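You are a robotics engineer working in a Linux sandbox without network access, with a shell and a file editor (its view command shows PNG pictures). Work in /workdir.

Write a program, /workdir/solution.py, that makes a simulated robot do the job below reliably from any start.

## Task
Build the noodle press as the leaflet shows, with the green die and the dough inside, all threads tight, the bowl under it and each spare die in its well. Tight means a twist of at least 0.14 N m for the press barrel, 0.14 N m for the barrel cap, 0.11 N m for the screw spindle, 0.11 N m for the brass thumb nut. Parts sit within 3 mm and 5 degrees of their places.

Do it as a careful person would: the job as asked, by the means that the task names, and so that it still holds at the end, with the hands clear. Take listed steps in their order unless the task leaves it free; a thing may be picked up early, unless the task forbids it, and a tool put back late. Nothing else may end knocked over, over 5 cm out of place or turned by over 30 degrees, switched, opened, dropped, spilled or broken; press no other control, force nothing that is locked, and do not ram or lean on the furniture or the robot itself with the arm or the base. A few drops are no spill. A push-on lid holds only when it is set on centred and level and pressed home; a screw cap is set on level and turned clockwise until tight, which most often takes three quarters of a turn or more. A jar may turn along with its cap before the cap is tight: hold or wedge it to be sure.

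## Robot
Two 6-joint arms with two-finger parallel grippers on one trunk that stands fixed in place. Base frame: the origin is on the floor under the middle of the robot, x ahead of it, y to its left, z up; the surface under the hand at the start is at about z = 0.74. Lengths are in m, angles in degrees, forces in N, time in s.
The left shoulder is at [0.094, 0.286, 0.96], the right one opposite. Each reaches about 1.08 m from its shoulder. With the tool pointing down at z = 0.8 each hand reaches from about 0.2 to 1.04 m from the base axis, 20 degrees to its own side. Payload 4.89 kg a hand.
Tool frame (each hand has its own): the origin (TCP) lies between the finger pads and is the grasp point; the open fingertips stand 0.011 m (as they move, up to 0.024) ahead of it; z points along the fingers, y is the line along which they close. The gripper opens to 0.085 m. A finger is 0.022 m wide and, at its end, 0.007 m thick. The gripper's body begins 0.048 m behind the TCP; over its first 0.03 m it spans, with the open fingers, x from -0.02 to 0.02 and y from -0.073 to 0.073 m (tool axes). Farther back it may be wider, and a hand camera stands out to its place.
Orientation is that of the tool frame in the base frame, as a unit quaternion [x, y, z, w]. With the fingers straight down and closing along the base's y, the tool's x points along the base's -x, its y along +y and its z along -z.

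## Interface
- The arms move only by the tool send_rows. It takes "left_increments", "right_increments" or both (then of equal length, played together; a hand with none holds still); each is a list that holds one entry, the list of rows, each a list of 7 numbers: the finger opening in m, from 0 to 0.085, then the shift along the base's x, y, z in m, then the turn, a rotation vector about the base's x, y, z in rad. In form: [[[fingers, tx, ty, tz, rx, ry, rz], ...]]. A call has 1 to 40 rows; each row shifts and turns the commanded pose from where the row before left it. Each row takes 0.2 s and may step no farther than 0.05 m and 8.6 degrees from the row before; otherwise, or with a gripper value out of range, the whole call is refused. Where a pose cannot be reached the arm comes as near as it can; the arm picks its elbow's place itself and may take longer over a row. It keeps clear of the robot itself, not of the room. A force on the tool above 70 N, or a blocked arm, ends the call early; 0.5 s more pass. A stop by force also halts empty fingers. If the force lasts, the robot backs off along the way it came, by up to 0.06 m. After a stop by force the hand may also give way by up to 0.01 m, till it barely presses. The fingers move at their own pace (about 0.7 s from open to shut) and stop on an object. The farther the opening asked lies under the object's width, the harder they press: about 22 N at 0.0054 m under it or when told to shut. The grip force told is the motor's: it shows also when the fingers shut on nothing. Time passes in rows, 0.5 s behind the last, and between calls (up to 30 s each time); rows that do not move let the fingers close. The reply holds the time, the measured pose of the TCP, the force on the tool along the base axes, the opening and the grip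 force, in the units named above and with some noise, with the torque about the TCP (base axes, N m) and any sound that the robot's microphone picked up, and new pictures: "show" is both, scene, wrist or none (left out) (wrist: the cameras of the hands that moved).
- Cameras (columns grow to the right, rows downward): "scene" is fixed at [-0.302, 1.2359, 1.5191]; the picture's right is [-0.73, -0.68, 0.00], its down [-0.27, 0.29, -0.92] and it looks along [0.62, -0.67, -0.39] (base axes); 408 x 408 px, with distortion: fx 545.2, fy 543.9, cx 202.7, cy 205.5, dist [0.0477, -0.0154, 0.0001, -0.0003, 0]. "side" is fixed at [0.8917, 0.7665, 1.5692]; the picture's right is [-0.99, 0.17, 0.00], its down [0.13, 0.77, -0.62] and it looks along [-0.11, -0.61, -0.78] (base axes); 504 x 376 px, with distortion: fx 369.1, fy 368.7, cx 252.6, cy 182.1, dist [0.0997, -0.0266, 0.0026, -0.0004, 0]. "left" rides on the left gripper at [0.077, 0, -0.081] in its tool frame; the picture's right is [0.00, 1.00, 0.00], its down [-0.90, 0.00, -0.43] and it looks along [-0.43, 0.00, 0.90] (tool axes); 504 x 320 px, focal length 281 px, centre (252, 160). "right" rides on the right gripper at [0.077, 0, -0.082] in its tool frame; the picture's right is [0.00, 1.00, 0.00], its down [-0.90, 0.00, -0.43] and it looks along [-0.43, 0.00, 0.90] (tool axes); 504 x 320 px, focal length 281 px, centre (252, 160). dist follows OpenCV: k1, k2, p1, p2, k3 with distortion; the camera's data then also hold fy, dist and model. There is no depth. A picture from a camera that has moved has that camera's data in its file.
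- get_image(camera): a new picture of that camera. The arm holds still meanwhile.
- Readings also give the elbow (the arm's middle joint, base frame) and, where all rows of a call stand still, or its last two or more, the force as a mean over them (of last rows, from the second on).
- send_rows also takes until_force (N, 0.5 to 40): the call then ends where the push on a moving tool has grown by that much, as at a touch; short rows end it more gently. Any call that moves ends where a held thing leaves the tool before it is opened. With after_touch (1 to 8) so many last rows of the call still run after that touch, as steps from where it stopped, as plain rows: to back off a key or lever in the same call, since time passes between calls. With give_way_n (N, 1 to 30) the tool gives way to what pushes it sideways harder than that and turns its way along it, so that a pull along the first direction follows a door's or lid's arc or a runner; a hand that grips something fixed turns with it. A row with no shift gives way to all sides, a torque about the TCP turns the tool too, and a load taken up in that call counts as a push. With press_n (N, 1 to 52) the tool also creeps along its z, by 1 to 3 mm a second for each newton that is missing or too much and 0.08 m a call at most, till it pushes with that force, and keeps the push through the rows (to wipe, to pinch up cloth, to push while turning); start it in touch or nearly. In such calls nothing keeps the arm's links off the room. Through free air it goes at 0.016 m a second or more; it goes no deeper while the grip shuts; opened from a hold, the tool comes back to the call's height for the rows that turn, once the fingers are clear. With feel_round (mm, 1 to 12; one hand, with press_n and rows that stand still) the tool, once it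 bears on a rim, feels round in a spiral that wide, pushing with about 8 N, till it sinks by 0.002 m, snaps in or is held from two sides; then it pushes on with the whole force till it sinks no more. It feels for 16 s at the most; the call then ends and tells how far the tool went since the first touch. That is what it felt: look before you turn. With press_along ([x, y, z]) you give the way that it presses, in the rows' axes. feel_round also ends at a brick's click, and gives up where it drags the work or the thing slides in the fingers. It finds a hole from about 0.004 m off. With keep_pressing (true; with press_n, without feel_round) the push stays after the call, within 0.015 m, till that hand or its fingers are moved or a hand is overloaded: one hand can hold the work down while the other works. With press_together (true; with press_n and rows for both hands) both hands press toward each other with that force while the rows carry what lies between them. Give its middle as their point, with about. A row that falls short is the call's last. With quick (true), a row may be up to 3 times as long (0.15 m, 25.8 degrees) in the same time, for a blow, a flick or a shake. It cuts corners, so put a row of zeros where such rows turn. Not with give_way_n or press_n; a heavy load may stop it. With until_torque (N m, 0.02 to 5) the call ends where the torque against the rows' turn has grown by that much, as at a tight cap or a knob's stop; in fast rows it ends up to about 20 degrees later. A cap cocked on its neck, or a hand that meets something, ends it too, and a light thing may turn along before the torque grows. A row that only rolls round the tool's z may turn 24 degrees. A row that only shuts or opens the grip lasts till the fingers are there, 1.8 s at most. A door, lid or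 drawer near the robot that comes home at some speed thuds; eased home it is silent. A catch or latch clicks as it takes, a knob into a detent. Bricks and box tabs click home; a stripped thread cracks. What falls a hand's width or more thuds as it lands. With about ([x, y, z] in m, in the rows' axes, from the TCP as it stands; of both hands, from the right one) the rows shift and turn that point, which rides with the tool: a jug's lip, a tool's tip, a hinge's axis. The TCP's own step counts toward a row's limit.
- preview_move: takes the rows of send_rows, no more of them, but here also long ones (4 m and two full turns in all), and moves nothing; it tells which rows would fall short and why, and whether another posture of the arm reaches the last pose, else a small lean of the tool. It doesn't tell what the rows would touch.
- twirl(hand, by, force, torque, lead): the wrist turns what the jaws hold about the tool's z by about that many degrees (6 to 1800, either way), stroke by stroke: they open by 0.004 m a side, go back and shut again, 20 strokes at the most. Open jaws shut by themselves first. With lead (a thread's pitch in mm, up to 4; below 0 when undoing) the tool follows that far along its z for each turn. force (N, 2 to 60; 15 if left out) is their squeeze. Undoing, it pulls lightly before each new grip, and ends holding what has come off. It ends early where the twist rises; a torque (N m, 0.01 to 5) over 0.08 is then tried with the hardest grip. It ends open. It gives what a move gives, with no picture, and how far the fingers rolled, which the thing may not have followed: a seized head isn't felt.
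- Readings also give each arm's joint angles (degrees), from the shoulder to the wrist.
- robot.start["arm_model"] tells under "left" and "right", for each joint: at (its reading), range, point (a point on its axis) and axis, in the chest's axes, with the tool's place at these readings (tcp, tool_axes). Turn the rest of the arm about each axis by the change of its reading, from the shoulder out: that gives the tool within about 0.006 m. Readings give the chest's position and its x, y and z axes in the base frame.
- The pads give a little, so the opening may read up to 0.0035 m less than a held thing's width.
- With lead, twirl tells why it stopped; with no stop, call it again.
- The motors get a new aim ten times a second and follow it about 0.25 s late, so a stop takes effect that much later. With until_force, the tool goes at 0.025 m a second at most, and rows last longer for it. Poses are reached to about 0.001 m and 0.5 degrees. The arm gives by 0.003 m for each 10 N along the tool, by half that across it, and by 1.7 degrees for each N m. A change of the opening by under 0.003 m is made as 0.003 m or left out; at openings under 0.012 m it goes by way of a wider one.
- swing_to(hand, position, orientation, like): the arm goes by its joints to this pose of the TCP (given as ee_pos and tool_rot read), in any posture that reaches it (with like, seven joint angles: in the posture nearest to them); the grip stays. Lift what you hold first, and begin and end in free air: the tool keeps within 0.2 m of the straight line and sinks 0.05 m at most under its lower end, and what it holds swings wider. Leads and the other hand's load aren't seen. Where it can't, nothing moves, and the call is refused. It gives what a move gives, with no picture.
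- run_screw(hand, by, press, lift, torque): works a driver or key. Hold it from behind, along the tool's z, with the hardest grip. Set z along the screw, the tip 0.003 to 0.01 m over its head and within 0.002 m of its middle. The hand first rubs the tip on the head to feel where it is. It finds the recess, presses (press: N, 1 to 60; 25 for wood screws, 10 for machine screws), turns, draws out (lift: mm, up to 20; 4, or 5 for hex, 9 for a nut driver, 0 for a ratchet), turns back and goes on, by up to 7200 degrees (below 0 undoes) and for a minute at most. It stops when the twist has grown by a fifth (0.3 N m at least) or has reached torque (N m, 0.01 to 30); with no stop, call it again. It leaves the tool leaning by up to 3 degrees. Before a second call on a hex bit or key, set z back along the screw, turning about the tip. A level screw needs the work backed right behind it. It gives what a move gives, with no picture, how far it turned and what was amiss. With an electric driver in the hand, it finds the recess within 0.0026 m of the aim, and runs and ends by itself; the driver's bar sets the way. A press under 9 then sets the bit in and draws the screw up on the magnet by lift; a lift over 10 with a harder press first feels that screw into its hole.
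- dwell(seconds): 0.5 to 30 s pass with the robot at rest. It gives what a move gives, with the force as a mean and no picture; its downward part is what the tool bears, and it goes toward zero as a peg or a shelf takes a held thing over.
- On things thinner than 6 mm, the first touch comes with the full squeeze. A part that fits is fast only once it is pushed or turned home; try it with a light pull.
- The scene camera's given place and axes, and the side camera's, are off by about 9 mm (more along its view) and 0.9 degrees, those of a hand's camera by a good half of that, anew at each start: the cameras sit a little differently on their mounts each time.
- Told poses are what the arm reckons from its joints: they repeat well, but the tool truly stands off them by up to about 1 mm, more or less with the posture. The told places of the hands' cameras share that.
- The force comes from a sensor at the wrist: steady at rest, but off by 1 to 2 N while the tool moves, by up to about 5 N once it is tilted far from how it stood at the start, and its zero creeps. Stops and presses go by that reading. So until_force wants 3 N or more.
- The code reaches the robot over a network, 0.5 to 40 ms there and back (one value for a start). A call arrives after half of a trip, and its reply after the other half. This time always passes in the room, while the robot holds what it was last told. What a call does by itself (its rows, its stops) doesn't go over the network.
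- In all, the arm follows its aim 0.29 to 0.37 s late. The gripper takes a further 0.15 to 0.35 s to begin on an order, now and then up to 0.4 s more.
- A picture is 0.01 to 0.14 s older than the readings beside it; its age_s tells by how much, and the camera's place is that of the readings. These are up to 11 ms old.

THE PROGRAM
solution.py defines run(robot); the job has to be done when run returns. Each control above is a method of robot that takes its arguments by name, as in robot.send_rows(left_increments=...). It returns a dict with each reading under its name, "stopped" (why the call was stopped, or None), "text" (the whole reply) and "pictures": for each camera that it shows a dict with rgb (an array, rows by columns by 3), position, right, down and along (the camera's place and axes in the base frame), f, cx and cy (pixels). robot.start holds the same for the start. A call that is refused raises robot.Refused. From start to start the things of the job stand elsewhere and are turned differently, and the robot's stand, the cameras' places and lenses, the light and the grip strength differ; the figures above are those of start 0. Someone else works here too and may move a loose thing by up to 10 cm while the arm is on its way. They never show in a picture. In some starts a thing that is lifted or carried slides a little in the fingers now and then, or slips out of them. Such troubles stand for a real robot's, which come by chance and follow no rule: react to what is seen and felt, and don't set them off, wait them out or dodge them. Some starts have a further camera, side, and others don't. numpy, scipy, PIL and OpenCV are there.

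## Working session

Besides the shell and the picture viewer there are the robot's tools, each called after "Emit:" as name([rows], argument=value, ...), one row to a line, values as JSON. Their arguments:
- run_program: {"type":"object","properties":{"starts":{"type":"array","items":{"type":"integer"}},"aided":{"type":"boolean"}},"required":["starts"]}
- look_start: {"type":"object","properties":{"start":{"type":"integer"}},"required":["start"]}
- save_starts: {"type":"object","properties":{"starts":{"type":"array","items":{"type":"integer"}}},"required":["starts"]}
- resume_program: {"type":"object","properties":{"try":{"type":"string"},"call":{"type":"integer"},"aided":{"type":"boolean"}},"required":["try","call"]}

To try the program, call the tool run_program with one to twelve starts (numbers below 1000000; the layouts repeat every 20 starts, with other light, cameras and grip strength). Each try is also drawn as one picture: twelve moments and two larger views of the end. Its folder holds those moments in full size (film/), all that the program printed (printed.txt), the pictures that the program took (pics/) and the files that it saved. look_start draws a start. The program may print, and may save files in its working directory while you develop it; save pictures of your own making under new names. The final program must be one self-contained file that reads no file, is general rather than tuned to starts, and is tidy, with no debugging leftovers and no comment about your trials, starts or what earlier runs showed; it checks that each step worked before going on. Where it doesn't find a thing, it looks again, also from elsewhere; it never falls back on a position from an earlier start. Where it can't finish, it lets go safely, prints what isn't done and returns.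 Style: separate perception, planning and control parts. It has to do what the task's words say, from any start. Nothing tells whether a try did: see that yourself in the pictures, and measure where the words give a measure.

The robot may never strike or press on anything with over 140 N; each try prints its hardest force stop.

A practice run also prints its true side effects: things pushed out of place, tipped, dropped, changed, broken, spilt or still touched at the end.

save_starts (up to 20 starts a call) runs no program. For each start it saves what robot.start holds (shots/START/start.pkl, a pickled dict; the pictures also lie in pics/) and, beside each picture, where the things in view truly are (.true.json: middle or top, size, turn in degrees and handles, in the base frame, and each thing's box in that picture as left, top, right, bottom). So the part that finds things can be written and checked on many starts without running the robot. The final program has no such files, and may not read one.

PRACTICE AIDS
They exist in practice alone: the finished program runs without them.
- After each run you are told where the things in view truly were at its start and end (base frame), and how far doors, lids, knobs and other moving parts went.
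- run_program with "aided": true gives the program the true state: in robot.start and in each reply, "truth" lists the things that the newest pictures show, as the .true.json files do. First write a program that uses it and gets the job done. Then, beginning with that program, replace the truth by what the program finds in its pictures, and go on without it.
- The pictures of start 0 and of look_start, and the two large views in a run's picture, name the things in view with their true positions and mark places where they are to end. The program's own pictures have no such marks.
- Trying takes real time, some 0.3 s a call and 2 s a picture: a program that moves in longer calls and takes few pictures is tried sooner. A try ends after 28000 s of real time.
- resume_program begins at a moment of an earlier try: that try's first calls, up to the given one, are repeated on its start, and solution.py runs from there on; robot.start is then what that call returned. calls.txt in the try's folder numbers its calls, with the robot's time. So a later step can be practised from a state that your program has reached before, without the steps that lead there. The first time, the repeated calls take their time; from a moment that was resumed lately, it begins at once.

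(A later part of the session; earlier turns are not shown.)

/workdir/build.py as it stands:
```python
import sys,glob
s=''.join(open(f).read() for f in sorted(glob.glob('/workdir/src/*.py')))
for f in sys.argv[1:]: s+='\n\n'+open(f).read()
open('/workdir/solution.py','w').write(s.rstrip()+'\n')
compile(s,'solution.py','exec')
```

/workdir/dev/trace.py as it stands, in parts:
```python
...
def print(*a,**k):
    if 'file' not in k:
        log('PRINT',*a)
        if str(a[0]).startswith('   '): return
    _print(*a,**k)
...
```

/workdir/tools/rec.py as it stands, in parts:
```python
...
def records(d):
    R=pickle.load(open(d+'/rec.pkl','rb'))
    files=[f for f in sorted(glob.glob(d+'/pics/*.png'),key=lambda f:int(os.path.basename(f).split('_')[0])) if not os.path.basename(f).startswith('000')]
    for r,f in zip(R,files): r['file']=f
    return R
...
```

Emit:
run_program(starts=[200,201,202,203,204,205,206,207,208,209,210,211])

```text
start 200: the program ran to its end; ended at 1319 s after 416 calls; force stops 0; side effects: none; picture: runs/037_start200/film.png
truly, at the start (base frame, m): noodle press stand middle [0.796, 0.075, 0.79], turned -93.0 degrees; enamel bowl middle [0.629, 0.3, 0.762], turned 79.0 degrees; green noodle die middle [0.876, -0.244, 0.746], turned -134.0 degrees; white noodle die middle [0.888, -0.166, 0.746], turned -67.0 degrees; orange noodle die middle [0.794, -0.318, 0.746], turned 126.0 degrees; blue noodle die middle [0.584, -0.095, 0.746], turned 77.0 degrees; rice dough middle [0.892, 0.263, 0.761], turned 29.0 degrees; brass piston middle [0.954, 0.395, 0.754], turned 16.0 degrees; red hand wheel middle [0.61, -0.263, 0.746], turned -163.0 degrees; press barrel middle [0.984, 0.213, 0.767], turned 138.0 degrees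; barrel cap middle [0.756, 0.519, 0.754], turned 171.0 degrees; screw spindle middle [0.829, -0.416, 0.752], turned -52.0 degrees; brass thumb nut middle [0.594, 0.075, 0.749], turned 170.0 degrees; spindle holder middle [0.685, -0.14, 0.755], turned -90.0 degrees
truly, at the end (base frame, m): noodle press stand middle [0.796, 0.075, 0.79], turned -93.0 degrees; enamel bowl middle [0.799, 0.11, 0.782], turned 106.0 degrees; green noodle die middle [0.798, 0.111, 0.843], turned -137.0 degrees; white noodle die middle [0.731, -0.019, 0.762], turned -69.0 degrees; orange noodle die middle [0.79, -0.023, 0.762], turned -177.0 degrees; blue noodle die middle [0.85, -0.026, 0.762], turned 43.0 degrees; rice dough middle [0.799, 0.109, 0.87], turned 23.0 degrees; brass piston middle [0.798, 0.11, 0.905], turned 12.0 degrees; red hand wheel middle [0.798, 0.11, 0.994], turned -25.0 degrees; press barrel middle [0.798, 0.11, 0.875], turned 85.0 degrees; barrel cap middle [0.798, 0.11, 0.923], turned -114.0 degrees; screw spindle middle [0.798, 0.11, 0.967], turned 69.0 degrees; brass thumb nut middle [0.798, 0.11, 1.009], turned -103.0 degrees
Trouble: the wheel left the fingers
The noodle press is built.

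start 201: the program ran to its end; ended at 1149 s after 385 calls; force stops 0; side effects: none; picture: runs/037_start201/film.png
truly, at the start (base frame, m): noodle press stand middle [0.675, 0.059, 0.79], turned -89.0 degrees; enamel bowl middle [0.469, 0.354, 0.762], turned -32.0 degrees; green noodle die middle [0.85, 0.006, 0.746], turned 102.0 degrees; white noodle die middle [0.467, 0.045, 0.746], turned 79.0 degrees; orange noodle die middle [0.477, -0.068, 0.746], turned 121.0 degrees; blue noodle die middle [0.618, -0.228, 0.746], turned -34.0 degrees; rice dough middle [0.801, 0.236, 0.761], turned -177.0 degrees; brass piston middle [0.513, 0.116, 0.754], turned 2.0 degrees; red hand wheel middle [0.489, -0.37, 0.746], turned -1.0 degrees; press barrel middle [0.82, 0.339, 0.767], turned -147.0 degrees; barrel cap middle [0.377, 0.075, 0.754], turned -69.0 degrees; screw spindle middle [0.342, -0.126, 0.752], turned 101.0 degrees; brass thumb nut middle [0.675, -0.328, 0.749], turned 18.0 degrees; spindle holder middle [0.535, -0.19, 0.755], turned -90.0 degrees; green saucer middle [0.67, 0.35, 0.743], turned -90.0 degrees; leaflet middle [0.925, -0.269, 0.873], turned -99.0 degrees
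truly, at the end (base frame, m): noodle press stand middle [0.667, -0.005, 0.79], turned -88.0 degrees; enamel bowl middle [0.666, 0.031, 0.782], turned -15.0 degrees; green noodle die middle [0.665, 0.03, 0.843], turned 104.0 degrees; white noodle die middle [0.611, -0.104, 0.762], turned 81.0 degrees; orange noodle die middle [0.67, -0.102, 0.762], turned 161.0 degrees; blue noodle die middle [0.73, -0.1, 0.762], turned -32.0 degrees; rice dough middle [0.665, 0.03, 0.87], turned -177.0 degrees; brass piston middle [0.665, 0.03, 0.905], turned -2.0 degrees; red hand wheel middle [0.666, 0.03, 0.994], turned 124.0 degrees; press barrel middle [0.665, 0.03, 0.875], turned -123.0 degrees; barrel cap middle [0.665, 0.03, 0.923], turned 25.0 degrees; screw spindle middle [0.665, 0.03, 0.967], turned 123.0 degrees; brass thumb nut middle [0.665, 0.03, 1.009], turned 107.0 degrees
Trouble: the barrel slid in the fingers
The noodle press is built.

start 202: the program ran to its end; ended at 1300 s after 408 calls; force stops 0; side effects: none; picture: runs/037_start202/film.png
truly, at the start (base frame, m): noodle press stand middle [0.834, 0.029, 0.79], turned -91.0 degrees; enamel bowl middle [0.695, 0.422, 0.762], turned 3.0 degrees; green noodle die middle [0.831, -0.162, 0.746], turned 155.0 degrees; white noodle die middle [0.663, -0.088, 0.746], turned -147.0 degrees; orange noodle die middle [0.812, -0.272, 0.746], turned -112.0 degrees; blue noodle die middle [0.763, -0.392, 0.746], turned -149.0 degrees; rice dough middle [1.01, 0.155, 0.761], turned -169.0 degrees; brass piston middle [0.87, 0.238, 0.754], turned 57.0 degrees; red hand wheel middle [0.661, -0.294, 0.746], turned 102.0 degrees; press barrel middle [0.574, 0.139, 0.767], turned 136.0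 degrees; barrel cap middle [0.821, 0.488, 0.754], turned 55.0 degrees; screw spindle middle [0.641, -0.413, 0.752], turned -20.0 degrees; brass thumb nut middle [0.905, -0.192, 0.749], turned 145.0 degrees; spindle holder middle [0.685, -0.19, 0.755], turned -90.0 degrees; green saucer middle [0.82, 0.35, 0.743], turned -90.0 degrees
truly, at the end (base frame, m): noodle press stand middle [0.818, 0.029, 0.79], turned -92.0 degrees; enamel bowl middle [0.821, 0.064, 0.782], turned -58.0 degrees; green noodle die middle [0.82, 0.064, 0.843], turned 153.0 degrees; white noodle die middle [0.755, -0.067, 0.762], turned -149.0 degrees; orange noodle die middle [0.814, -0.069, 0.762], turned -54.0 degrees; blue noodle die middle [0.874, -0.071, 0.762], turned -151.0 degrees; rice dough middle [0.82, 0.065, 0.87], turned -172.0 degrees; brass piston middle [0.82, 0.064, 0.905], turned 53.0 degrees; red hand wheel middle [0.819, 0.065, 0.994], turned -2.0 degrees; press barrel middle [0.819, 0.064, 0.875], turned 58.0 degrees; barrel cap middle [0.819, 0.064, 0.923], turned 129.0 degrees; screw spindle middle [0.819, 0.064, 0.967], turned 88.0 degrees; brass thumb nut middle [0.819, 0.064, 1.009], turned -128.0 degrees
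The noodle press is built.

start 203: the program ran to its end; ended at 1148 s after 355 calls; force stops 0; side effects: none; picture: runs/037_start203/film.png
truly, at the start (base frame, m): noodle press stand middle [0.669, -0.092, 0.79], turned -91.0 degrees; enamel bowl middle [0.338, 0.084, 0.762], turned -38.0 degrees; green noodle die middle [0.77, -0.452, 0.746], turned 59.0 degrees; white noodle die middle [0.486, -0.216, 0.746], turned 88.0 degrees; orange noodle die middle [0.862, -0.013, 0.746], turned 1.0 degrees; blue noodle die middle [0.687, -0.434, 0.746], turned 133.0 degrees; rice dough middle [0.588, 0.216, 0.761], turned -52.0 degrees; brass piston middle [0.466, 0.334, 0.754], turned -1.0 degrees; red hand wheel middle [0.389, -0.466, 0.746], turned -179.0 degrees; press barrel middle [0.751, 0.144, 0.767], turned 99.0 degrees; barrel cap middle [0.499, -0.109, 0.754], turned 4.0 degrees; screw spindle middle [0.349, -0.208, 0.752], turned -156.0 degrees; brass thumb nut middle [0.707, -0.288, 0.749], turned -51.0 degrees; spindle holder middle [0.535, -0.29, 0.755], turned -90.0 degrees; green saucer middle [0.67, 0.25, 0.743], turned -90.0 degrees; leaflet middle [0.917, -0.361, 0.873], turned -89.0 degrees
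truly, at the end (base frame, m): noodle press stand middle [0.669, -0.093, 0.79], turned -92.0 degrees; enamel bowl middle [0.671, -0.058, 0.782], turned 20.0 degrees; green noodle die middle [0.671, -0.058, 0.843], turned 58.0 degrees; white noodle die middle [0.607, -0.189, 0.762], turned 116.0 degrees; orange noodle die middle [0.667, -0.191, 0.762], turned 45.0 degrees; blue noodle die middle [0.726, -0.193, 0.762], turned 132.0 degrees; rice dough middle [0.671, -0.056, 0.87], turned -51.0 degrees; brass piston middle [0.67, -0.058, 0.905], turned -2.0 degrees; red hand wheel middle [0.67, -0.057, 0.994], turned -74.0 degrees; press barrel middle [0.67, -0.058, 0.875], turned -107.0 degrees; barrel cap middle [0.67, -0.058, 0.923], turned 77.0 degrees; screw spindle middle [0.67, -0.058, 0.967], turned -77.0 degrees; brass thumb nut middle [0.67, -0.058, 1.009], turned 37.0 degrees; spindle holder middle [0.535, -0.29, 0.755], turned -90.0 degrees
The noodle press is built.

start 204: the program ran to its end; ended at 1294 s after 409 calls; force stops 0; side effects: none; picture: runs/037_start204/film.png
truly, at the start (base frame, m): noodle press stand middle [0.717, -0.123, 0.79], turned 179.0 degrees; enamel bowl middle [0.485, 0.18, 0.762], turned 75.0 degrees; green noodle die middle [0.828, -0.39, 0.746], turned -63.0 degrees; white noodle die middle [0.716, -0.425, 0.746], turned 127.0 degrees; orange noodle die middle [0.63, -0.456, 0.746], turned -177.0 degrees; blue noodle die middle [0.522, -0.066, 0.746], turned -37.0 degrees; rice dough middle [0.49, 0.297, 0.761], turned -136.0 degrees; brass piston middle [0.708, 0.328, 0.754], turned -120.0 degrees; red hand wheel middle [0.438, -0.236, 0.746], turned -14.0 degrees; press barrel middle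 [0.785, 0.094, 0.767], turned -104.0 degrees; barrel cap middle [0.567, 0.047, 0.754], turned 57.0 degrees; screw spindle middle [0.766, -0.3, 0.752], turned -78.0 degrees; brass thumb nut middle [0.662, -0.319, 0.749], turned -30.0 degrees; spindle holder middle [0.585, -0.29, 0.755], turned -90.0 degrees; green saucer middle [0.72, 0.25, 0.743], turned -90.0 degrees
truly, at the end (base frame, m): noodle press stand middle [0.717, -0.123, 0.79], turned 178.0 degrees; enamel bowl middle [0.752, -0.126, 0.782], turned 72.0 degrees; green noodle die middle [0.751, -0.124, 0.843], turned -65.0 degrees; white noodle die middle [0.621, -0.06, 0.762], turned 126.0 degrees; orange noodle die middle [0.619, -0.121, 0.762], turned -178.0 degrees; blue noodle die middle [0.617, -0.181, 0.762], turned -38.0 degrees; rice dough middle [0.753, -0.125, 0.87], turned 130.0 degrees; brass piston middle [0.752, -0.125, 0.905], turned -122.0 degrees; red hand wheel middle [0.752, -0.124, 0.994], turned 75.0 degrees; press barrel middle [0.752, -0.124, 0.875], turned -111.0 degrees; barrel cap middle [0.752, -0.124, 0.923], turned 145.0 degrees; screw spindle middle [0.752, -0.124, 0.967], turned 72.0 degrees; brass thumb nut middle [0.752, -0.124, 1.009], turned 55.0 degrees
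Trouble: the dough left the fingers
Trouble: the dough left the fingers
The noodle press is built.

start 205: the program ran to its end; ended at 1295 s after 408 calls; force stops 0; side effects: none; picture: runs/037_start205/film.png
truly, at the start (base frame, m): noodle press stand middle [0.762, 0.089, 0.79], turned -91.0 degrees; enamel bowl middle [0.522, 0.167, 0.762], turned -105.0 degrees; green noodle die middle [0.462, -0.242, 0.746], turned -166.0 degrees; white noodle die middle [0.869, -0.199, 0.746], turned 22.0 degrees; orange noodle die middle [0.781, -0.272, 0.746], turned -23.0 degrees; blue noodle die middle [0.681, -0.424, 0.746], turned -55.0 degrees; rice dough middle [0.926, 0.065, 0.761], turned -113.0 degrees; brass piston middle [0.694, 0.35, 0.754], turned -13.0 degrees; red hand wheel middle [0.567, 0.007, 0.746], turned -20.0 degrees; press barrel middle [0.78, 0.456, 0.767], turned -45.0 degrees; barrel cap middle [0.928, 0.251, 0.754], turned 18.0 degrees; screw spindle middle [0.792, -0.113, 0.752], turned -57.0 degrees; brass thumb nut middle [0.781, -0.2, 0.749], turned 15.0 degrees; spindle holder middle [0.635, -0.19, 0.755], turned -90.0 degrees; green saucer middle [0.77, 0.35, 0.743], turned -90.0 degrees
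truly, at the end (base frame, m): noodle press stand middle [0.762, 0.089, 0.79], turned -91.0 degrees; enamel bowl middle [0.763, 0.123, 0.782], turned -65.0 degrees; green noodle die middle [0.762, 0.123, 0.843], turned -168.0 degrees; white noodle die middle [0.7, -0.007, 0.762], turned 21.0 degrees; orange noodle die middle [0.76, -0.01, 0.762], turned 36.0 degrees; blue noodle die middle [0.819, -0.011, 0.762], turned -55.0 degrees; rice dough middle [0.763, 0.122, 0.87], turned -117.0 degrees; brass piston middle [0.763, 0.123, 0.905], turned -17.0 degrees; red hand wheel middle [0.762, 0.123, 0.994], turned 74.0 degrees; press barrel middle [0.763, 0.124, 0.875], turned -74.0 degrees; barrel cap middle [0.763, 0.124, 0.923], turned 103.0 degrees; screw spindle middle [0.763, 0.124, 0.967], turned 73.0 degrees; brass thumb nut middle [0.763, 0.124, 1.009], turned 103.0 degrees
Trouble: the blue die left the fingers
The noodle press is built.

start 206: the program ran to its end; ended at 1197 s after 383 calls; force stops 0; side effects: none; picture: runs/037_start206/film.png
truly, at the start (base frame, m): noodle press stand middle [0.723, -0.017, 0.79], turned -89.0 degrees; enamel bowl middle [0.609, 0.193, 0.762], turned -89.0 degrees; green noodle die middle [0.891, 0.0, 0.746], turned -117.0 degrees; white noodle die middle [0.837, -0.222, 0.746], turned -112.0 degrees; orange noodle die middle [0.71, -0.218, 0.746], turned 143.0 degrees; blue noodle die middle [0.551, 0.047, 0.746], turned -30.0 degrees; rice dough middle [0.466, 0.095, 0.761], turned -69.0 degrees; brass piston middle [0.589, 0.317, 0.754], turned -157.0 degrees; red hand wheel middle [0.49, -0.392, 0.746], turned 63.0 degrees; press barrel middle [0.871, 0.172, 0.767], turned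 -94.0 degrees; barrel cap middle [0.422, 0.194, 0.754], turned -168.0 degrees; screw spindle middle [0.468, -0.151, 0.752], turned -67.0 degrees; brass thumb nut middle [0.572, -0.129, 0.749], turned 37.0 degrees; spindle holder middle [0.585, -0.24, 0.755], turned -90.0 degrees; green saucer middle [0.72, 0.3, 0.743], turned -90.0 degrees
truly, at the end (base frame, m): noodle press stand middle [0.722, -0.017, 0.79], turned -90.0 degrees; enamel bowl middle [0.722, 0.018, 0.782], turned -44.0 degrees; green noodle die middle [0.722, 0.018, 0.843], turned -116.0 degrees; white noodle die middle [0.663, -0.116, 0.762], turned -112.0 degrees; orange noodle die middle [0.723, -0.116, 0.762], turned -144.0 degrees; blue noodle die middle [0.782, -0.114, 0.762], turned -75.0 degrees; rice dough middle [0.722, 0.017, 0.87], turned -66.0 degrees; brass piston middle [0.722, 0.018, 0.905], turned -161.0 degrees; red hand wheel middle [0.722, 0.018, 0.994], turned 106.0 degrees; press barrel middle [0.722, 0.018, 0.875], turned -89.0 degrees; barrel cap middle [0.722, 0.018, 0.923], turned -76.0 degrees; screw spindle middle [0.722, 0.018, 0.967], turned -74.0 degrees; brass thumb nut middle [0.722, 0.018, 1.009], turned 123.0 degrees
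Trouble: the fingers missed the orange die
The noodle press is built.

start 207: the program ran to its end; ended at 1209 s after 373 calls; force stops 0; side effects: none; picture: runs/037_start207/film.png
truly, at the start (base frame, m): noodle press stand middle [0.697, -0.061, 0.79], turned 14.0 degrees; enamel bowl middle [0.562, 0.152, 0.762], turned -89.0 degrees; green noodle die middle [0.773, -0.375, 0.746], turned -51.0 degrees; white noodle die middle [0.531, -0.229, 0.746], turned -17.0 degrees; orange noodle die middle [0.432, -0.222, 0.746], turned -138.0 degrees; blue noodle die middle [0.731, -0.277, 0.746], turned -44.0 degrees; rice dough middle [1.004, 0.099, 0.761], turned 97.0 degrees; brass piston middle [0.453, 0.082, 0.754], turned -141.0 degrees; red hand wheel middle [0.597, -0.441, 0.746], turned 179.0 degrees; press barrel middle [0.904, 0.36, 0.767], turned 5.0 degrees; barrel cap middle [0.53, 0.329, 0.754], turned -108.0 degrees; screw spindle middle [0.834, -0.285, 0.752], turned 146.0 degrees; brass thumb nut middle [0.706, -0.373, 0.749], turned -81.0 degrees; spindle holder middle [0.635, -0.29, 0.755], turned -90.0 degrees; green saucer middle [0.77, 0.25, 0.743], turned -90.0 degrees
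truly, at the end (base frame, m): noodle press stand middle [0.696, -0.061, 0.79], turned 13.0 degrees; enamel bowl middle [0.662, -0.067, 0.782], turned -93.0 degrees; green noodle die middle [0.662, -0.068, 0.843], turned -53.0 degrees; white noodle die middle [0.805, -0.096, 0.762], turned -18.0 degrees; orange noodle die middle [0.791, -0.038, 0.762], turned -139.0 degrees; blue noodle die middle [0.777, 0.021, 0.762], turned -45.0 degrees; rice dough middle [0.661, -0.068, 0.87], turned 92.0 degrees; brass piston middle [0.662, -0.069, 0.905], turned -132.0 degrees; red hand wheel middle [0.662, -0.069, 0.994], turned -78.0 degrees; press barrel middle [0.662, -0.069, 0.875], turned 106.0 degrees; barrel cap middle [0.662, -0.069, 0.923], turned -20.0 degrees; screw spindle middle [0.662, -0.069, 0.967], turned -77.0 degrees; brass thumb nut middle [0.662, -0.069, 1.009], turned 9.0 degrees
The noodle press is built.

start 208: the program ran to its end; ended at 1322 s after 444 calls; force stops 0; side effects: none; picture: runs/037_start208/film.png
truly, at the start (base frame, m): noodle press stand middle [0.78, 0.002, 0.79], turned -91.0 degrees; enamel bowl middle [0.604, 0.391, 0.762], turned -108.0 degrees; green noodle die middle [0.786, -0.441, 0.746], turned -177.0 degrees; white noodle die middle [0.752, -0.208, 0.746], turned 161.0 degrees; orange noodle die middle [0.618, -0.075, 0.746], turned 26.0 degrees; blue noodle die middle [0.861, -0.365, 0.746], turned 158.0 degrees; rice dough middle [0.762, 0.4, 0.761], turned 101.0 degrees; brass piston middle [0.995, 0.196, 0.754], turned 173.0 degrees; red hand wheel middle [0.605, -0.451, 0.746], turned 137.0 degrees; press barrel middle [0.539, 0.035, 0.767], turned -112.0 degrees; barrel cap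 middle [0.665, 0.211, 0.754], turned -54.0 degrees; screw spindle middle [0.515, -0.102, 0.752], turned -74.0 degrees; brass thumb nut middle [0.828, -0.276, 0.749], turned 74.0 degrees; spindle holder middle [0.635, -0.24, 0.755], turned -90.0 degrees; green saucer middle [0.77, 0.3, 0.743], turned -90.0 degrees
truly, at the end (base frame, m): noodle press stand middle [0.781, 0.004, 0.79], turned -93.0 degrees; enamel bowl middle [0.784, 0.039, 0.782], turned -86.0 degrees; green noodle die middle [0.783, 0.038, 0.843], turned -180.0 degrees; white noodle die middle [0.717, -0.092, 0.762], turned 159.0 degrees; orange noodle die middle [0.776, -0.094, 0.762], turned 90.0 degrees; blue noodle die middle [0.837, -0.097, 0.762], turned 155.0 degrees; rice dough middle [0.782, 0.039, 0.87], turned 97.0 degrees; brass piston middle [0.783, 0.038, 0.905], turned 165.0 degrees; red hand wheel middle [0.605, -0.451, 0.746], turned 137.0 degrees; press barrel middle [0.783, 0.039, 0.884], turned 26.0 degrees; barrel cap middle [0.58, 0.041, 0.754], turned -108.0 degrees; screw spindle middle [0.515, -0.102, 0.752], turned -74.0 degrees; brass thumb nut middle [0.828, -0.276, 0.749], turned 74.0 degrees
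Trouble: the fingers missed the orange die
Trouble: the cap does not take its thread
Trouble: the left arm met something
Trouble: the cap met something before it was down
Trouble: the cap met something before it was down
Trouble: the cap met something before it was down
Trouble: the cap met something before it was down
Trouble: the cap met something before it was down
Trouble: the cap left the fingers
Trouble: the cap does not take its thread
Trouble: the cap does not take its thread
Trouble: the cap slid in the fingers
Trouble: the cap slid in the fingers
Giving up: the trouble persists
Not done: cap, spindle, wheel, thumb nut

start 209: the program ran to its end; ended at 1152 s after 362 calls; force stops 0; side effects: none; picture: runs/037_start209/film.png
truly, at the start (base frame, m): noodle press stand middle [0.787, -0.122, 0.79], turned -91.0 degrees; enamel bowl middle [0.67, 0.22, 0.762], turned -90.0 degrees; green noodle die middle [0.702, -0.336, 0.746], turned -109.0 degrees; white noodle die middle [0.624, -0.315, 0.746], turned -101.0 degrees; orange noodle die middle [0.854, -0.35, 0.746], turned 85.0 degrees; blue noodle die middle [0.574, 0.032, 0.746], turned 90.0 degrees; rice dough middle [0.641, 0.037, 0.761], turned 17.0 degrees; brass piston middle [0.552, 0.304, 0.754], turned -173.0 degrees; red hand wheel middle [0.625, -0.457, 0.746], turned 55.0 degrees; press barrel middle [0.958, 0.085, 0.767], turned 145.0 degrees; barrel cap middle [0.552, 0.185, 0.754], turned 105.0 degrees; screw spindle middle [0.575, -0.112, 0.752], turned -28.0 degrees; brass thumb nut middle [0.648, -0.072, 0.749], turned 79.0 degrees; spindle holder middle [0.635, -0.24, 0.755], turned -90.0 degrees; green saucer middle [0.77, 0.3, 0.743], turned -90.0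 degrees; leaflet middle [1.005, -0.276, 0.873], turned -93.0 degrees
truly, at the end (base frame, m): noodle press stand middle [0.787, -0.122, 0.79], turned -91.0 degrees; enamel bowl middle [0.789, -0.087, 0.782], turned -137.0 degrees; green noodle die middle [0.788, -0.087, 0.843], turned -109.0 degrees; white noodle die middle [0.726, -0.219, 0.762], turned -102.0 degrees; orange noodle die middle [0.786, -0.219, 0.762], turned 143.0 degrees; blue noodle die middle [0.845, -0.221, 0.762], turned 43.0 degrees; rice dough middle [0.789, -0.087, 0.87], turned 16.0 degrees; brass piston middle [0.788, -0.087, 0.905], turned 180.0 degrees; red hand wheel middle [0.789, -0.087, 0.994], turned 163.0 degrees; press barrel middle [0.788, -0.087, 0.875], turned 134.0 degrees; barrel cap middle [0.788, -0.087, 0.923], turned -168.0 degrees; screw spindle middle [0.788, -0.087, 0.967], turned 73.0 degrees; brass thumb nut middle [0.788, -0.087, 1.009], turned 168.0 degrees
The noodle press is built.

start 210: the program ran to its end; ended at 1109 s after 352 calls; force stops 0; side effects: none; picture: runs/037_start210/film.png
truly, at the start (base frame, m): noodle press stand middle [0.694, 0.009, 0.79], turned -98.0 degrees; enamel bowl middle [0.448, 0.287, 0.762], turned 17.0 degrees; green noodle die middle [0.336, -0.277, 0.746], turned -178.0 degrees; white noodle die middle [0.538, -0.059, 0.746], turned -110.0 degrees; orange noodle die middle [0.678, -0.322, 0.746], turned 68.0 degrees; blue noodle die middle [0.405, -0.068, 0.746], turned 162.0 degrees; rice dough middle [0.64, 0.426, 0.761], turned -7.0 degrees; brass piston middle [0.508, 0.132, 0.754], turned 145.0 degrees; red hand wheel middle [0.531, -0.412, 0.746], turned 104.0 degrees; press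 barrel middle [0.613, 0.25, 0.767], turned 17.0 degrees; barrel cap middle [0.728, 0.215, 0.754], turned -61.0 degrees; screw spindle middle [0.532, 0.004, 0.752], turned 157.0 degrees; brass thumb nut middle [0.409, 0.071, 0.749], turned -80.0 degrees; spindle holder middle [0.535, -0.19, 0.755], turned -90.0 degrees; green saucer middle [0.67, 0.35, 0.743], turned -90.0 degrees; leaflet middle [0.944, -0.24, 0.873], turned -87.0 degrees
truly, at the end (base frame, m): noodle press stand middle [0.694, 0.01, 0.79], turned -99.0 degrees; enamel bowl middle [0.699, 0.045, 0.782], turned 38.0 degrees; green noodle die middle [0.699, 0.044, 0.843], turned -171.0 degrees; white noodle die middle [0.62, -0.078, 0.762], turned -103.0 degrees; orange noodle die middle [0.68, -0.087, 0.762], turned 135.0 degrees; blue noodle die middle [0.738, -0.096, 0.762], turned 100.0 degrees; rice dough middle [0.699, 0.044, 0.87], turned -4.0 degrees; brass piston middle [0.699, 0.045, 0.905], turned 159.0 degrees; red hand wheel middle [0.699, 0.044, 0.994], turned -143.0 degrees; press barrel middle [0.699, 0.044, 0.875], turned -84.0 degrees; barrel cap middle [0.699, 0.044, 0.923], turned 35.0 degrees; screw spindle middle [0.699, 0.044, 0.967], turned -54.0 degrees; brass thumb nut middle [0.699, 0.044, 1.009], turned 14.0 degrees
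The noodle press is built.

start 211: the program ran to its end; ended at 1153 s after 358 calls; force stops 0; side effects: none; picture: runs/037_start211/film.png
truly, at the start (base frame, m): noodle press stand middle [0.695, -0.109, 0.79], turned -85.0 degrees; enamel bowl middle [0.473, 0.265, 0.762], turned 155.0 degrees; green noodle die middle [0.478, -0.471, 0.746], turned 135.0 degrees; white noodle die middle [0.464, -0.218, 0.746], turned -58.0 degrees; orange noodle die middle [0.773, -0.296, 0.746], turned -108.0 degrees; blue noodle die middle [0.672, -0.336, 0.746], turned 110.0 degrees; rice dough middle [0.597, 0.249, 0.761], turned -99.0 degrees; brass piston middle [0.544, -0.014, 0.754], turned 66.0 degrees; red hand wheel middle [0.622, -0.477, 0.746], turned -163.0 degrees; press barrel middle [0.846, 0.167, 0.767], turned 100.0 degrees; barrel cap middle [0.484, 0.084, 0.754], turned 72.0 degrees; screw spindle middle [0.546, -0.167, 0.752], turned -46.0 degrees; brass thumb nut middle [0.433, -0.075, 0.749], turned -84.0 degrees; spindle holder middle [0.535, -0.34, 0.755], turned -90.0 degrees; green saucer middle [0.67, 0.2, 0.743], turned -90.0 degrees
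truly, at the end (base frame, m): noodle press stand middle [0.695, -0.108, 0.79], turned -85.0 degrees; enamel bowl middle [0.692, -0.072, 0.782], turned 99.0 degrees; green noodle die middle [0.692, -0.074, 0.843], turned 138.0 degrees; white noodle die middle [0.643, -0.211, 0.762], turned -53.0 degrees; orange noodle die middle [0.704, -0.205, 0.762], turned -43.0 degrees; blue noodle die middle [0.764, -0.201, 0.762], turned 114.0 degrees; rice dough middle [0.692, -0.073, 0.87], turned -100.0 degrees; brass piston middle [0.692, -0.074, 0.905], turned 80.0 degrees; red hand wheel middle [0.692, -0.074, 0.994], turned -67.0 degrees; press barrel middle [0.692, -0.073, 0.875], turned -100.0 degrees; barrel cap middle [0.692, -0.073, 0.923], turned 166.0 degrees; screw spindle middle [0.692, -0.073, 0.967], turned -71.0 degrees; brass thumb nut middle [0.692, -0.073, 1.009], turned 11.0 degrees; spindle holder middle [0.536, -0.339, 0.755], turned -90.0 degrees
The noodle press is built.
```

```bash
cd /workdir; ls runs/037_start208; grep -n "twirl" runs/037_start208/calls.txt | cut -c1-300 | head; sed -n 1,5p runs/037_start208/calls.txt | cut -c1-300
```

```text
calls.txt
film
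film.png
pics
printed.txt
solution.py
200:200 536.0 s twirl
291:291 789.0 s twirl
292:292 856.9 s twirl
293:293 924.4 s twirl
1 1.7 s send_rows
2 3.4 s send_rows
3 6.3 s send_rows
4 8.2 s send_rows
5 8.2 s get_image
```

View /workdir/runs/037_start208/film.png

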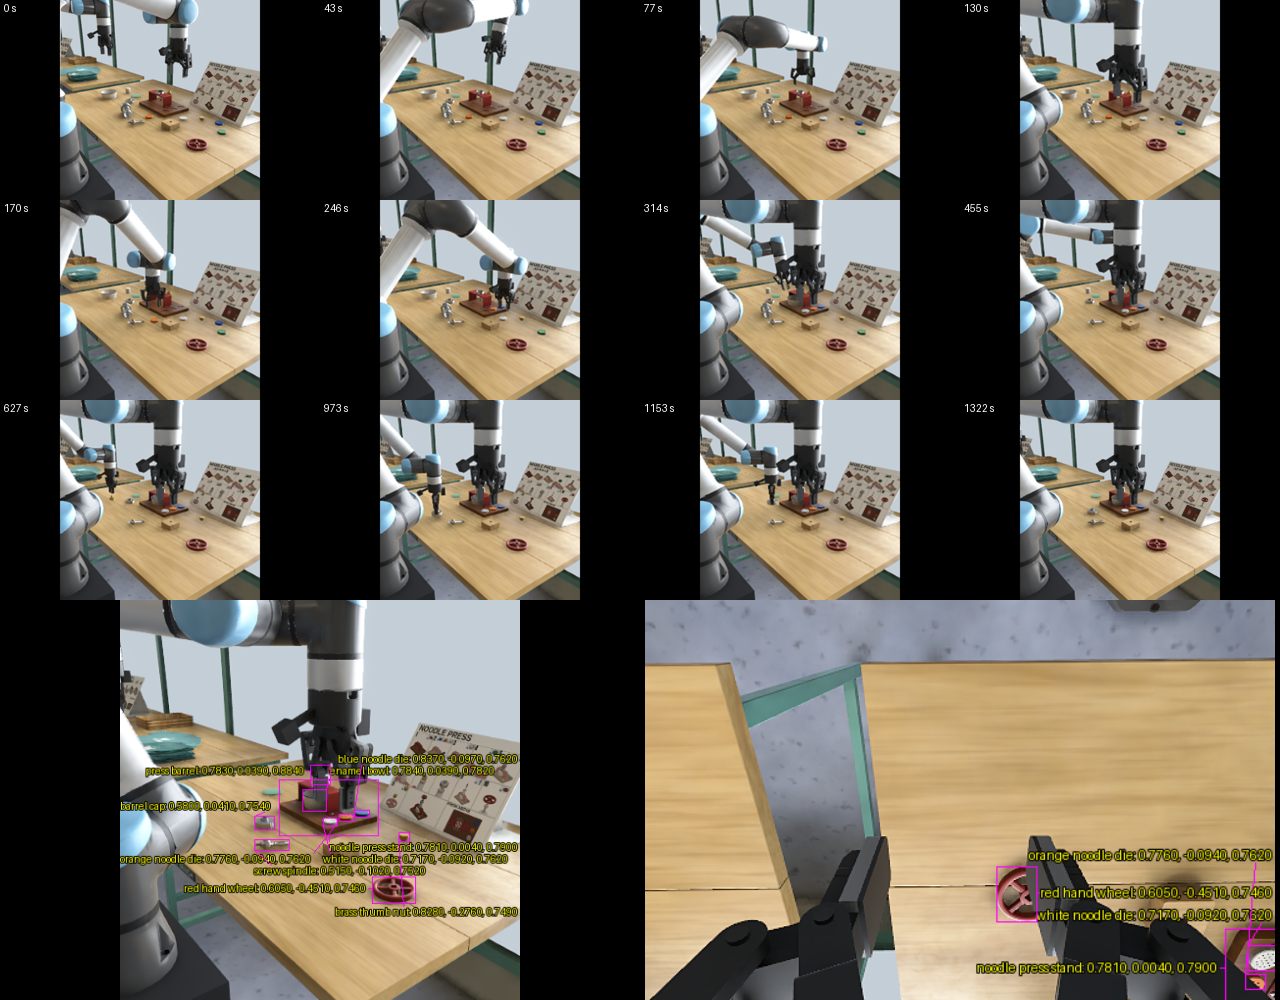

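```bash
cd /workdir && cp solution.py /tmp/final_037.py && python3 build.py dev/trace.py && sed -n 255,300p runs/037_start208/calls.txt | tr '\n' ';'
```

```text
255 643.6 s send_rows;256 648.5 s send_rows;257 648.6 s get_image;258 650.9 s send_rows;259 653.2 s send_rows;260 653.2 s get_image;261 657.5 s send_rows;262 657.6 s get_image;263 659.5 s send_rows;264 662.2 s send_rows;265 664.3 s send_rows;266 664.3 s get_image;267 666.5 s send_rows;268 672.4 s send_rows;269 673.6 s send_rows;270 674.6 s send_rows;271 674.7 s get_image;272 676.0 s send_rows;273 678.7 s send_rows;274 684.7 s send_rows;275 685.9 s send_rows;276 686.8 s send_rows;277 688.0 s send_rows;278 689.8 s send_rows;279 691.9 s send_rows;280 692.0 s get_image;281 696.6 s send_rows;282 696.6 s get_image;283 701.7 s send_rows;284 701.7 s get_image;285 709.9 s send_rows;286 709.9 s get_image;287 716.0 s send_rows;288 716.0 s get_image;289 718.2 s send_rows;290 720.8 s send_rows;291 789.0 s twirl;292 856.9 s twirl;293 924.4 s twirl;294 926.7 s send_rows;295 926.7 s get_image;296 928.9 s send_rows;297 932.0 s send_rows;298 933.1 s send_rows;299 934.2 s send_rows;300 935.3 s send_rows;
```

Emit:
run_program(starts=[208], aided=true)

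```text
start 208: the program ran to its end; ended at 1270 s after 403 calls; force stops 0; side effects: none; picture: runs/038_start208/film.png
truly, at the start (base frame, m): noodle press stand middle [0.78, 0.002, 0.79], turned -91.0 degrees; enamel bowl middle [0.604, 0.391, 0.762], turned -108.0 degrees; green noodle die middle [0.786, -0.441, 0.746], turned -177.0 degrees; white noodle die middle [0.752, -0.208, 0.746], turned 161.0 degrees; orange noodle die middle [0.618, -0.075, 0.746], turned 26.0 degrees; blue noodle die middle [0.861, -0.365, 0.746], turned 158.0 degrees; rice dough middle [0.762, 0.4, 0.761], turned 101.0 degrees; brass piston middle [0.995, 0.196, 0.754], turned 173.0 degrees; red hand wheel middle [0.605, -0.451, 0.746], turned 137.0 degrees; press barrel middle [0.539, 0.035, 0.767], turned -112.0 degrees; barrel cap middle [0.665, 0.211, 0.754], turned -54.0 degrees; screw spindle middle [0.515, -0.102, 0.752], turned -74.0 degrees; brass thumb nut middle [0.828, -0.276, 0.749], turned 74.0 degrees; spindle holder middle [0.635, -0.24, 0.755], turned -90.0 degrees; green saucer middle [0.77, 0.3, 0.743], turned -90.0 degrees
truly, at the end (base frame, m): noodle press stand middle [0.779, 0.003, 0.79], turned -91.0 degrees; enamel bowl middle [0.782, 0.038, 0.782], turned -84.0 degrees; green noodle die middle [0.781, 0.038, 0.843], turned -179.0 degrees; white noodle die middle [0.717, -0.094, 0.762], turned 160.0 degrees; orange noodle die middle [0.776, -0.096, 0.762], turned 69.0 degrees; blue noodle die middle [0.837, -0.097, 0.762], turned 156.0 degrees; rice dough middle [0.781, 0.038, 0.87], turned 98.0 degrees; brass piston middle [0.781, 0.038, 0.905], turned 162.0 degrees; red hand wheel middle [0.78, 0.038, 0.994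], turned -105.0 degrees; press barrel middle [0.78, 0.038, 0.875], turned -106.0 degrees; barrel cap middle [0.78, 0.038, 0.923], turned 30.0 degrees; screw spindle middle [0.78, 0.038, 0.967], turned 73.0 degrees; brass thumb nut middle [0.78, 0.038, 1.009], turned 160.0 degrees
Trouble: the wheel left the fingers
Trouble: the wheel left the fingers
The noodle press is built.
calls 403 s 1191
```

```bash
cd /workdir && ls runs/037_start208/pics | grep png | tr '\n' ' ' | cut -c1-3000; echo; grep -n get_image runs/037_start208/calls.txt | awk '{print NR": "$1}' | tr '\n' ' ' | sed 's/:[0-9]* / /g' | cut -c1-2000; sed -n 300,444p runs/037_start208/calls.txt | awk '{printf "%s %s %s; ", $1,$2,substr($4,1,3)}'
```

```text
000_left.png 000_right.png 000_scene.png 000_side.png 006_left.png 008_left.png 011_left.png 013_left.png 016_left.png 018_left.png 022_right.png 025_right.png 027_right.png 030_right.png 033_right.png 035_right.png 038_right.png 040_right.png 043_right.png 045_right.png 048_right.png 050_right.png 053_right.png 057_left.png 060_left.png 062_left.png 065_left.png 067_left.png 070_left.png 072_left.png 076_right.png 085_right.png 087_right.png 090_right.png 094_right.png 097_right.png 101_right.png 107_right.png 115_right.png 117_right.png 122_right.png 128_right.png 133_right.png 136_right.png 140_right.png 146_right.png 151_right.png 155_left.png 159_left.png 165_left.png 179_left.png 182_right.png 186_right.png 192_right.png 197_right.png 201_left.png 205_left.png 211_left.png 217_left.png 222_left.png 227_left.png 239_left.png 241_left.png 251_left.png 257_left.png 262_left.png 265_left.png 268_left.png 273_left.png 278_left.png 284_left.png 289_left.png 294_left.png 297_left.png 300_left.png 302_left.png 307_left.png 312_left.png 321_left.png 323_left.png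 326_left.png 328_left.png 330_left.png 340_left.png 350_left.png 354_left.png 362_left.png 369_left.png 375_left.png 381_left.png 389_left.png 391_left.png 393_left.png 395_left.png 397_left.png 399_left.png 401_left.png 403_left.png 405_left.png 408_left.png 410_left.png 414_left.png 419_left.png 427_left.png 433_left.png 437_left.png 442_left.png 450_left.png 457_left.png 461_left.png 466_left.png 470_left.png 477_left.png 481_left.png 486_left.png 490_left.png 

1 5 2 7 3 9 4 11 5 13 6 15 7 18 8 20 9 22 10 24 11 26 12 28 13 30 14 32 15 34 16 36 17 38 18 40 19 42 20 45 21 47 22 49 23 51 24 53 25 55 26 57 27 60 28 67 29 69 30 71 31 74 32 76 33 80 34 85 35 92 36 94 37 98 38 103 39 108 40 110 41 114 42 119 43 124 44 127 45 131 46 136 47 148 48 151 49 155 50 160 51 165 52 168 53 172 54 177 55 183 56 187 57 192 58 202 59 204 60 214 61 219 62 224 63 227 64 229 65 234 66 239 67 245 68 249 69 254 70 257 71 260 72 262 73 266 74 271 75 280 76 282 77 284 78 286 79 288 80 295 81 305 82 309 83 317 84 323 85 329 86 335 87 342 88 344 89 346 90 348 91 350 92 352 93 354 94 356 95 358 96 360 97 362 98 366 99 371 100 378 101 384 102 388 103 393 104 400 105 407 106 411 107 416 108 420 109 426 110 430 111 435 112 439 
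300 935.3 sen; 301 936.4 sen; 302 938.7 sen; 303 940.0 sen; 304 941.1 sen; 305 941.1 get; 306 951.8 sen; 307 953.8 sen; 308 954.9 sen; 309 955.0 get; 310 956.2 sen; 311 957.3 sen; 312 958.3 sen; 313 961.8 sen; 314 968.8 sen; 315 970.8 sen; 316 971.9 sen; 317 972.0 get; 318 973.1 sen; 319 976.5 sen; 320 983.9 sen; 321 985.7 sen; 322 986.8 sen; 323 986.9 get; 324 988.1 sen; 325 991.4 sen; 326 997.2 sen; 327 998.7 sen; 328 999.8 sen; 329 999.9 get; 330 1001.1 sen; 331 1004.5 sen; 332 1012.0 sen; 333 1013.9 sen; 334 1015.0 sen; 335 1015.0 get; 336 1016.3 sen; 337 1019.7 sen; 338 1029.8 sen; 339 1030.9 sen; 340 1032.8 sen; 341 1034.7 sen; 342 1034.8 get; 343 1040.8 sen; 344 1040.8 get; 345 1047.9 sen; 346 1047.9 get; 347 1053.0 sen; 348 1053.0 get; 349 1061.1 sen; 350 1061.2 get; 351 1069.1 sen; 352 1069.1 get; 353 1074.8 sen; 354 1074.9 get; 355 1078.2 sen; 356 1078.3 get; 357 1082.8 sen; 358 1082.8 get; 359 1090.4 sen; 360 1090.4 get; 361 1106.4 sen; 362 1106.5 get; 363 1108.2 sen; 364 1110.9 sen; 365 1113.0 sen; 366 1113.1 get; 367 1115.2 sen; 368 1121.5 sen; 369 1122.7 sen; 370 1123.8 sen; 371 1123.8 get; 372 1125.2 sen; 373 1127.2 sen; 374 1144.5 sen; 375 1153.3 sen; 376 1155.4 sen; 377 1156.5 sen; 378 1156.5 get; 379 1157.8 sen; 380 1162.4 sen; 381 1164.5 sen; 382 1166.8 sen; 383 1171.0 sen; 384 1171.1 get; 385 1172.8 sen; 386 1175.5 sen; 387 1177.6 sen; 388 1177.6 get; 389 1179.8 sen; 390 1185.7 sen; 391 1186.9 sen; 392 1187.9 sen; 393 1188.0 get; 394 1189.3 sen; 395 1191.5 sen; 396 1208.8 sen; 397 1215.4 sen; 398 1217.4 sen; 399 1218.5 sen; 400 1218.5 get; 401 1219.7 sen; 402 1220.8 sen; 403 1225.4 sen; 404 1227.5 sen; 405 1229.8 sen; 406 1236.6 sen; 407 1236.6 get; 408 1238.4 sen; 409 1241.1 sen; 410 1243.2 sen; 411 1243.2 get; 412 1245.3 sen; 413 1251.2 sen; 414 1252.4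 sen; 415 1253.4 sen; 416 1253.5 get; 417 1260.5 sen; 418 1262.5 sen; 419 1263.6 sen; 420 1263.6 get; 421 1264.9 sen; 422 1268.7 sen; 423 1270.8 sen; 424 1273.1 sen; 425 1280.0 sen; 426 1280.0 get; 427 1281.8 sen; 428 1284.5 sen; 429 1286.5 sen; 430 1286.6 get; 431 1288.7 sen; 432 1294.5 sen; 433 1295.6 sen; 434 1296.7 sen; 435 1296.7 get; 436 1303.8 sen; 437 1305.9 sen; 438 1307.0 sen; 439 1307.0 get; 440 1308.2 sen; 441 1312.2 sen; 442 1314.2 sen; 443 1316.5 sen; 444 1321.7 sen; 
```

```bash
cd /workdir && cat > tools/pics.py <<'EOF'
# usage: pics.py RUNDIR call call ... -> view/a.png (crops of the program's pictures at those calls)
import sys,glob,os,cv2,numpy as np
d=sys.argv[1]; calls=[int(l.split()[0]) for l in open(d+'/calls.txt') if 'get_image' in l]
files=[f for f in sorted(glob.glob(d+'/pics/*.png'),key=lambda f:int(os.path.basename(f).split('_')[0])) if not os.path.basename(f).startswith('000')]
F=dict(zip(calls,files)); ims=[]
for c in map(int,sys.argv[2:]):
    im=cv2.imread(F[c]); cv2.putText(im,str(c),(4,16),0,.6,(0,0,255),2); ims.append(im)
while len(ims)%3: ims.append(np.zeros_like(ims[0]))
cv2.imwrite('/workdir/view/a.png',np.vstack([np.hstack(ims[i:i+3]) for i in range(0,len(ims),3)]))
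EOF
python3 tools/pics.py runs/037_start208 257 260 262 266 271 280 282 288 295 305 309 342
```

```text
(no output)
```

View /workdir/view/a.png

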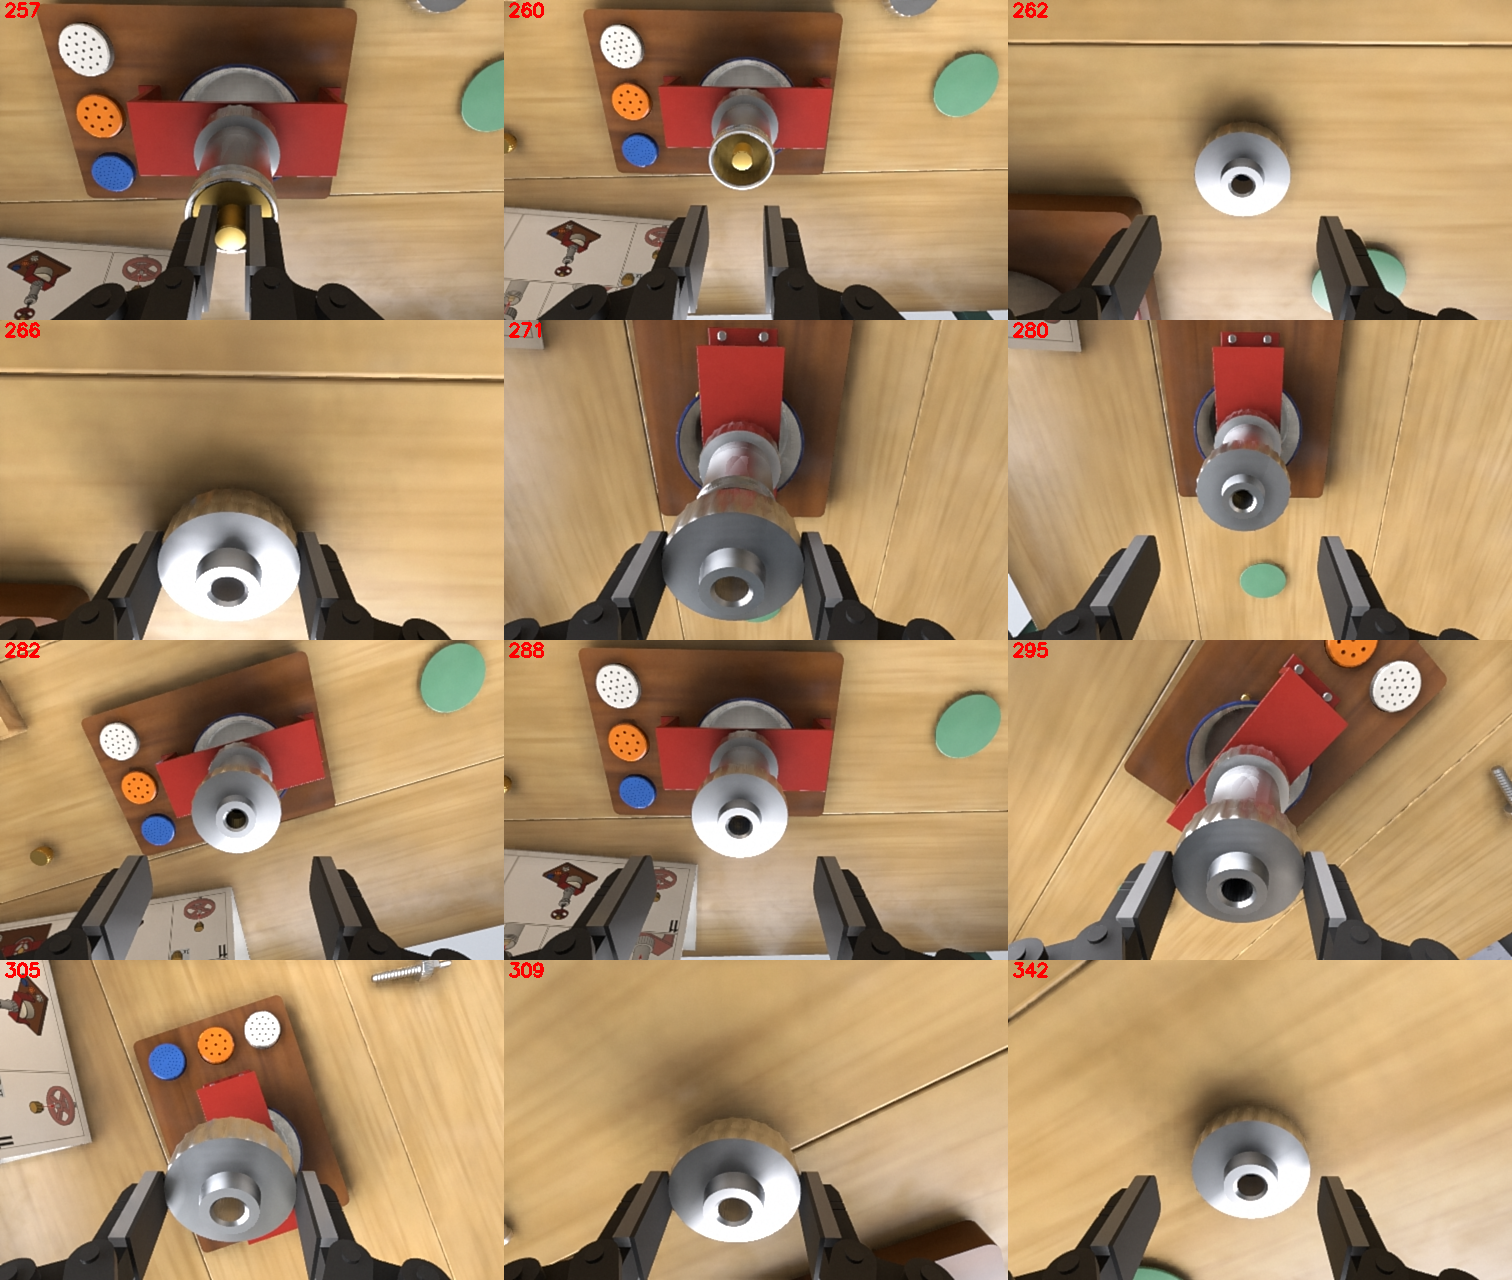

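```bash
cd /workdir && cat > solution.py <<'EOF'
import numpy as np
def run(robot):
    s=robot.start
    print([l for l in s['text'].split('\n') if not l.startswith(('right','chest','truth','left_joint','left_elbow'))])
    r=robot.get_image(camera='left')
    for t in r.get('truth',[]):
        if any(k in t['name'] for k in('cap','barrel','piston','stand')): print(t['name'],t['centre'],t.get('tilt'),t.get('yaw'))
EOF
```

```text
(no output)
```

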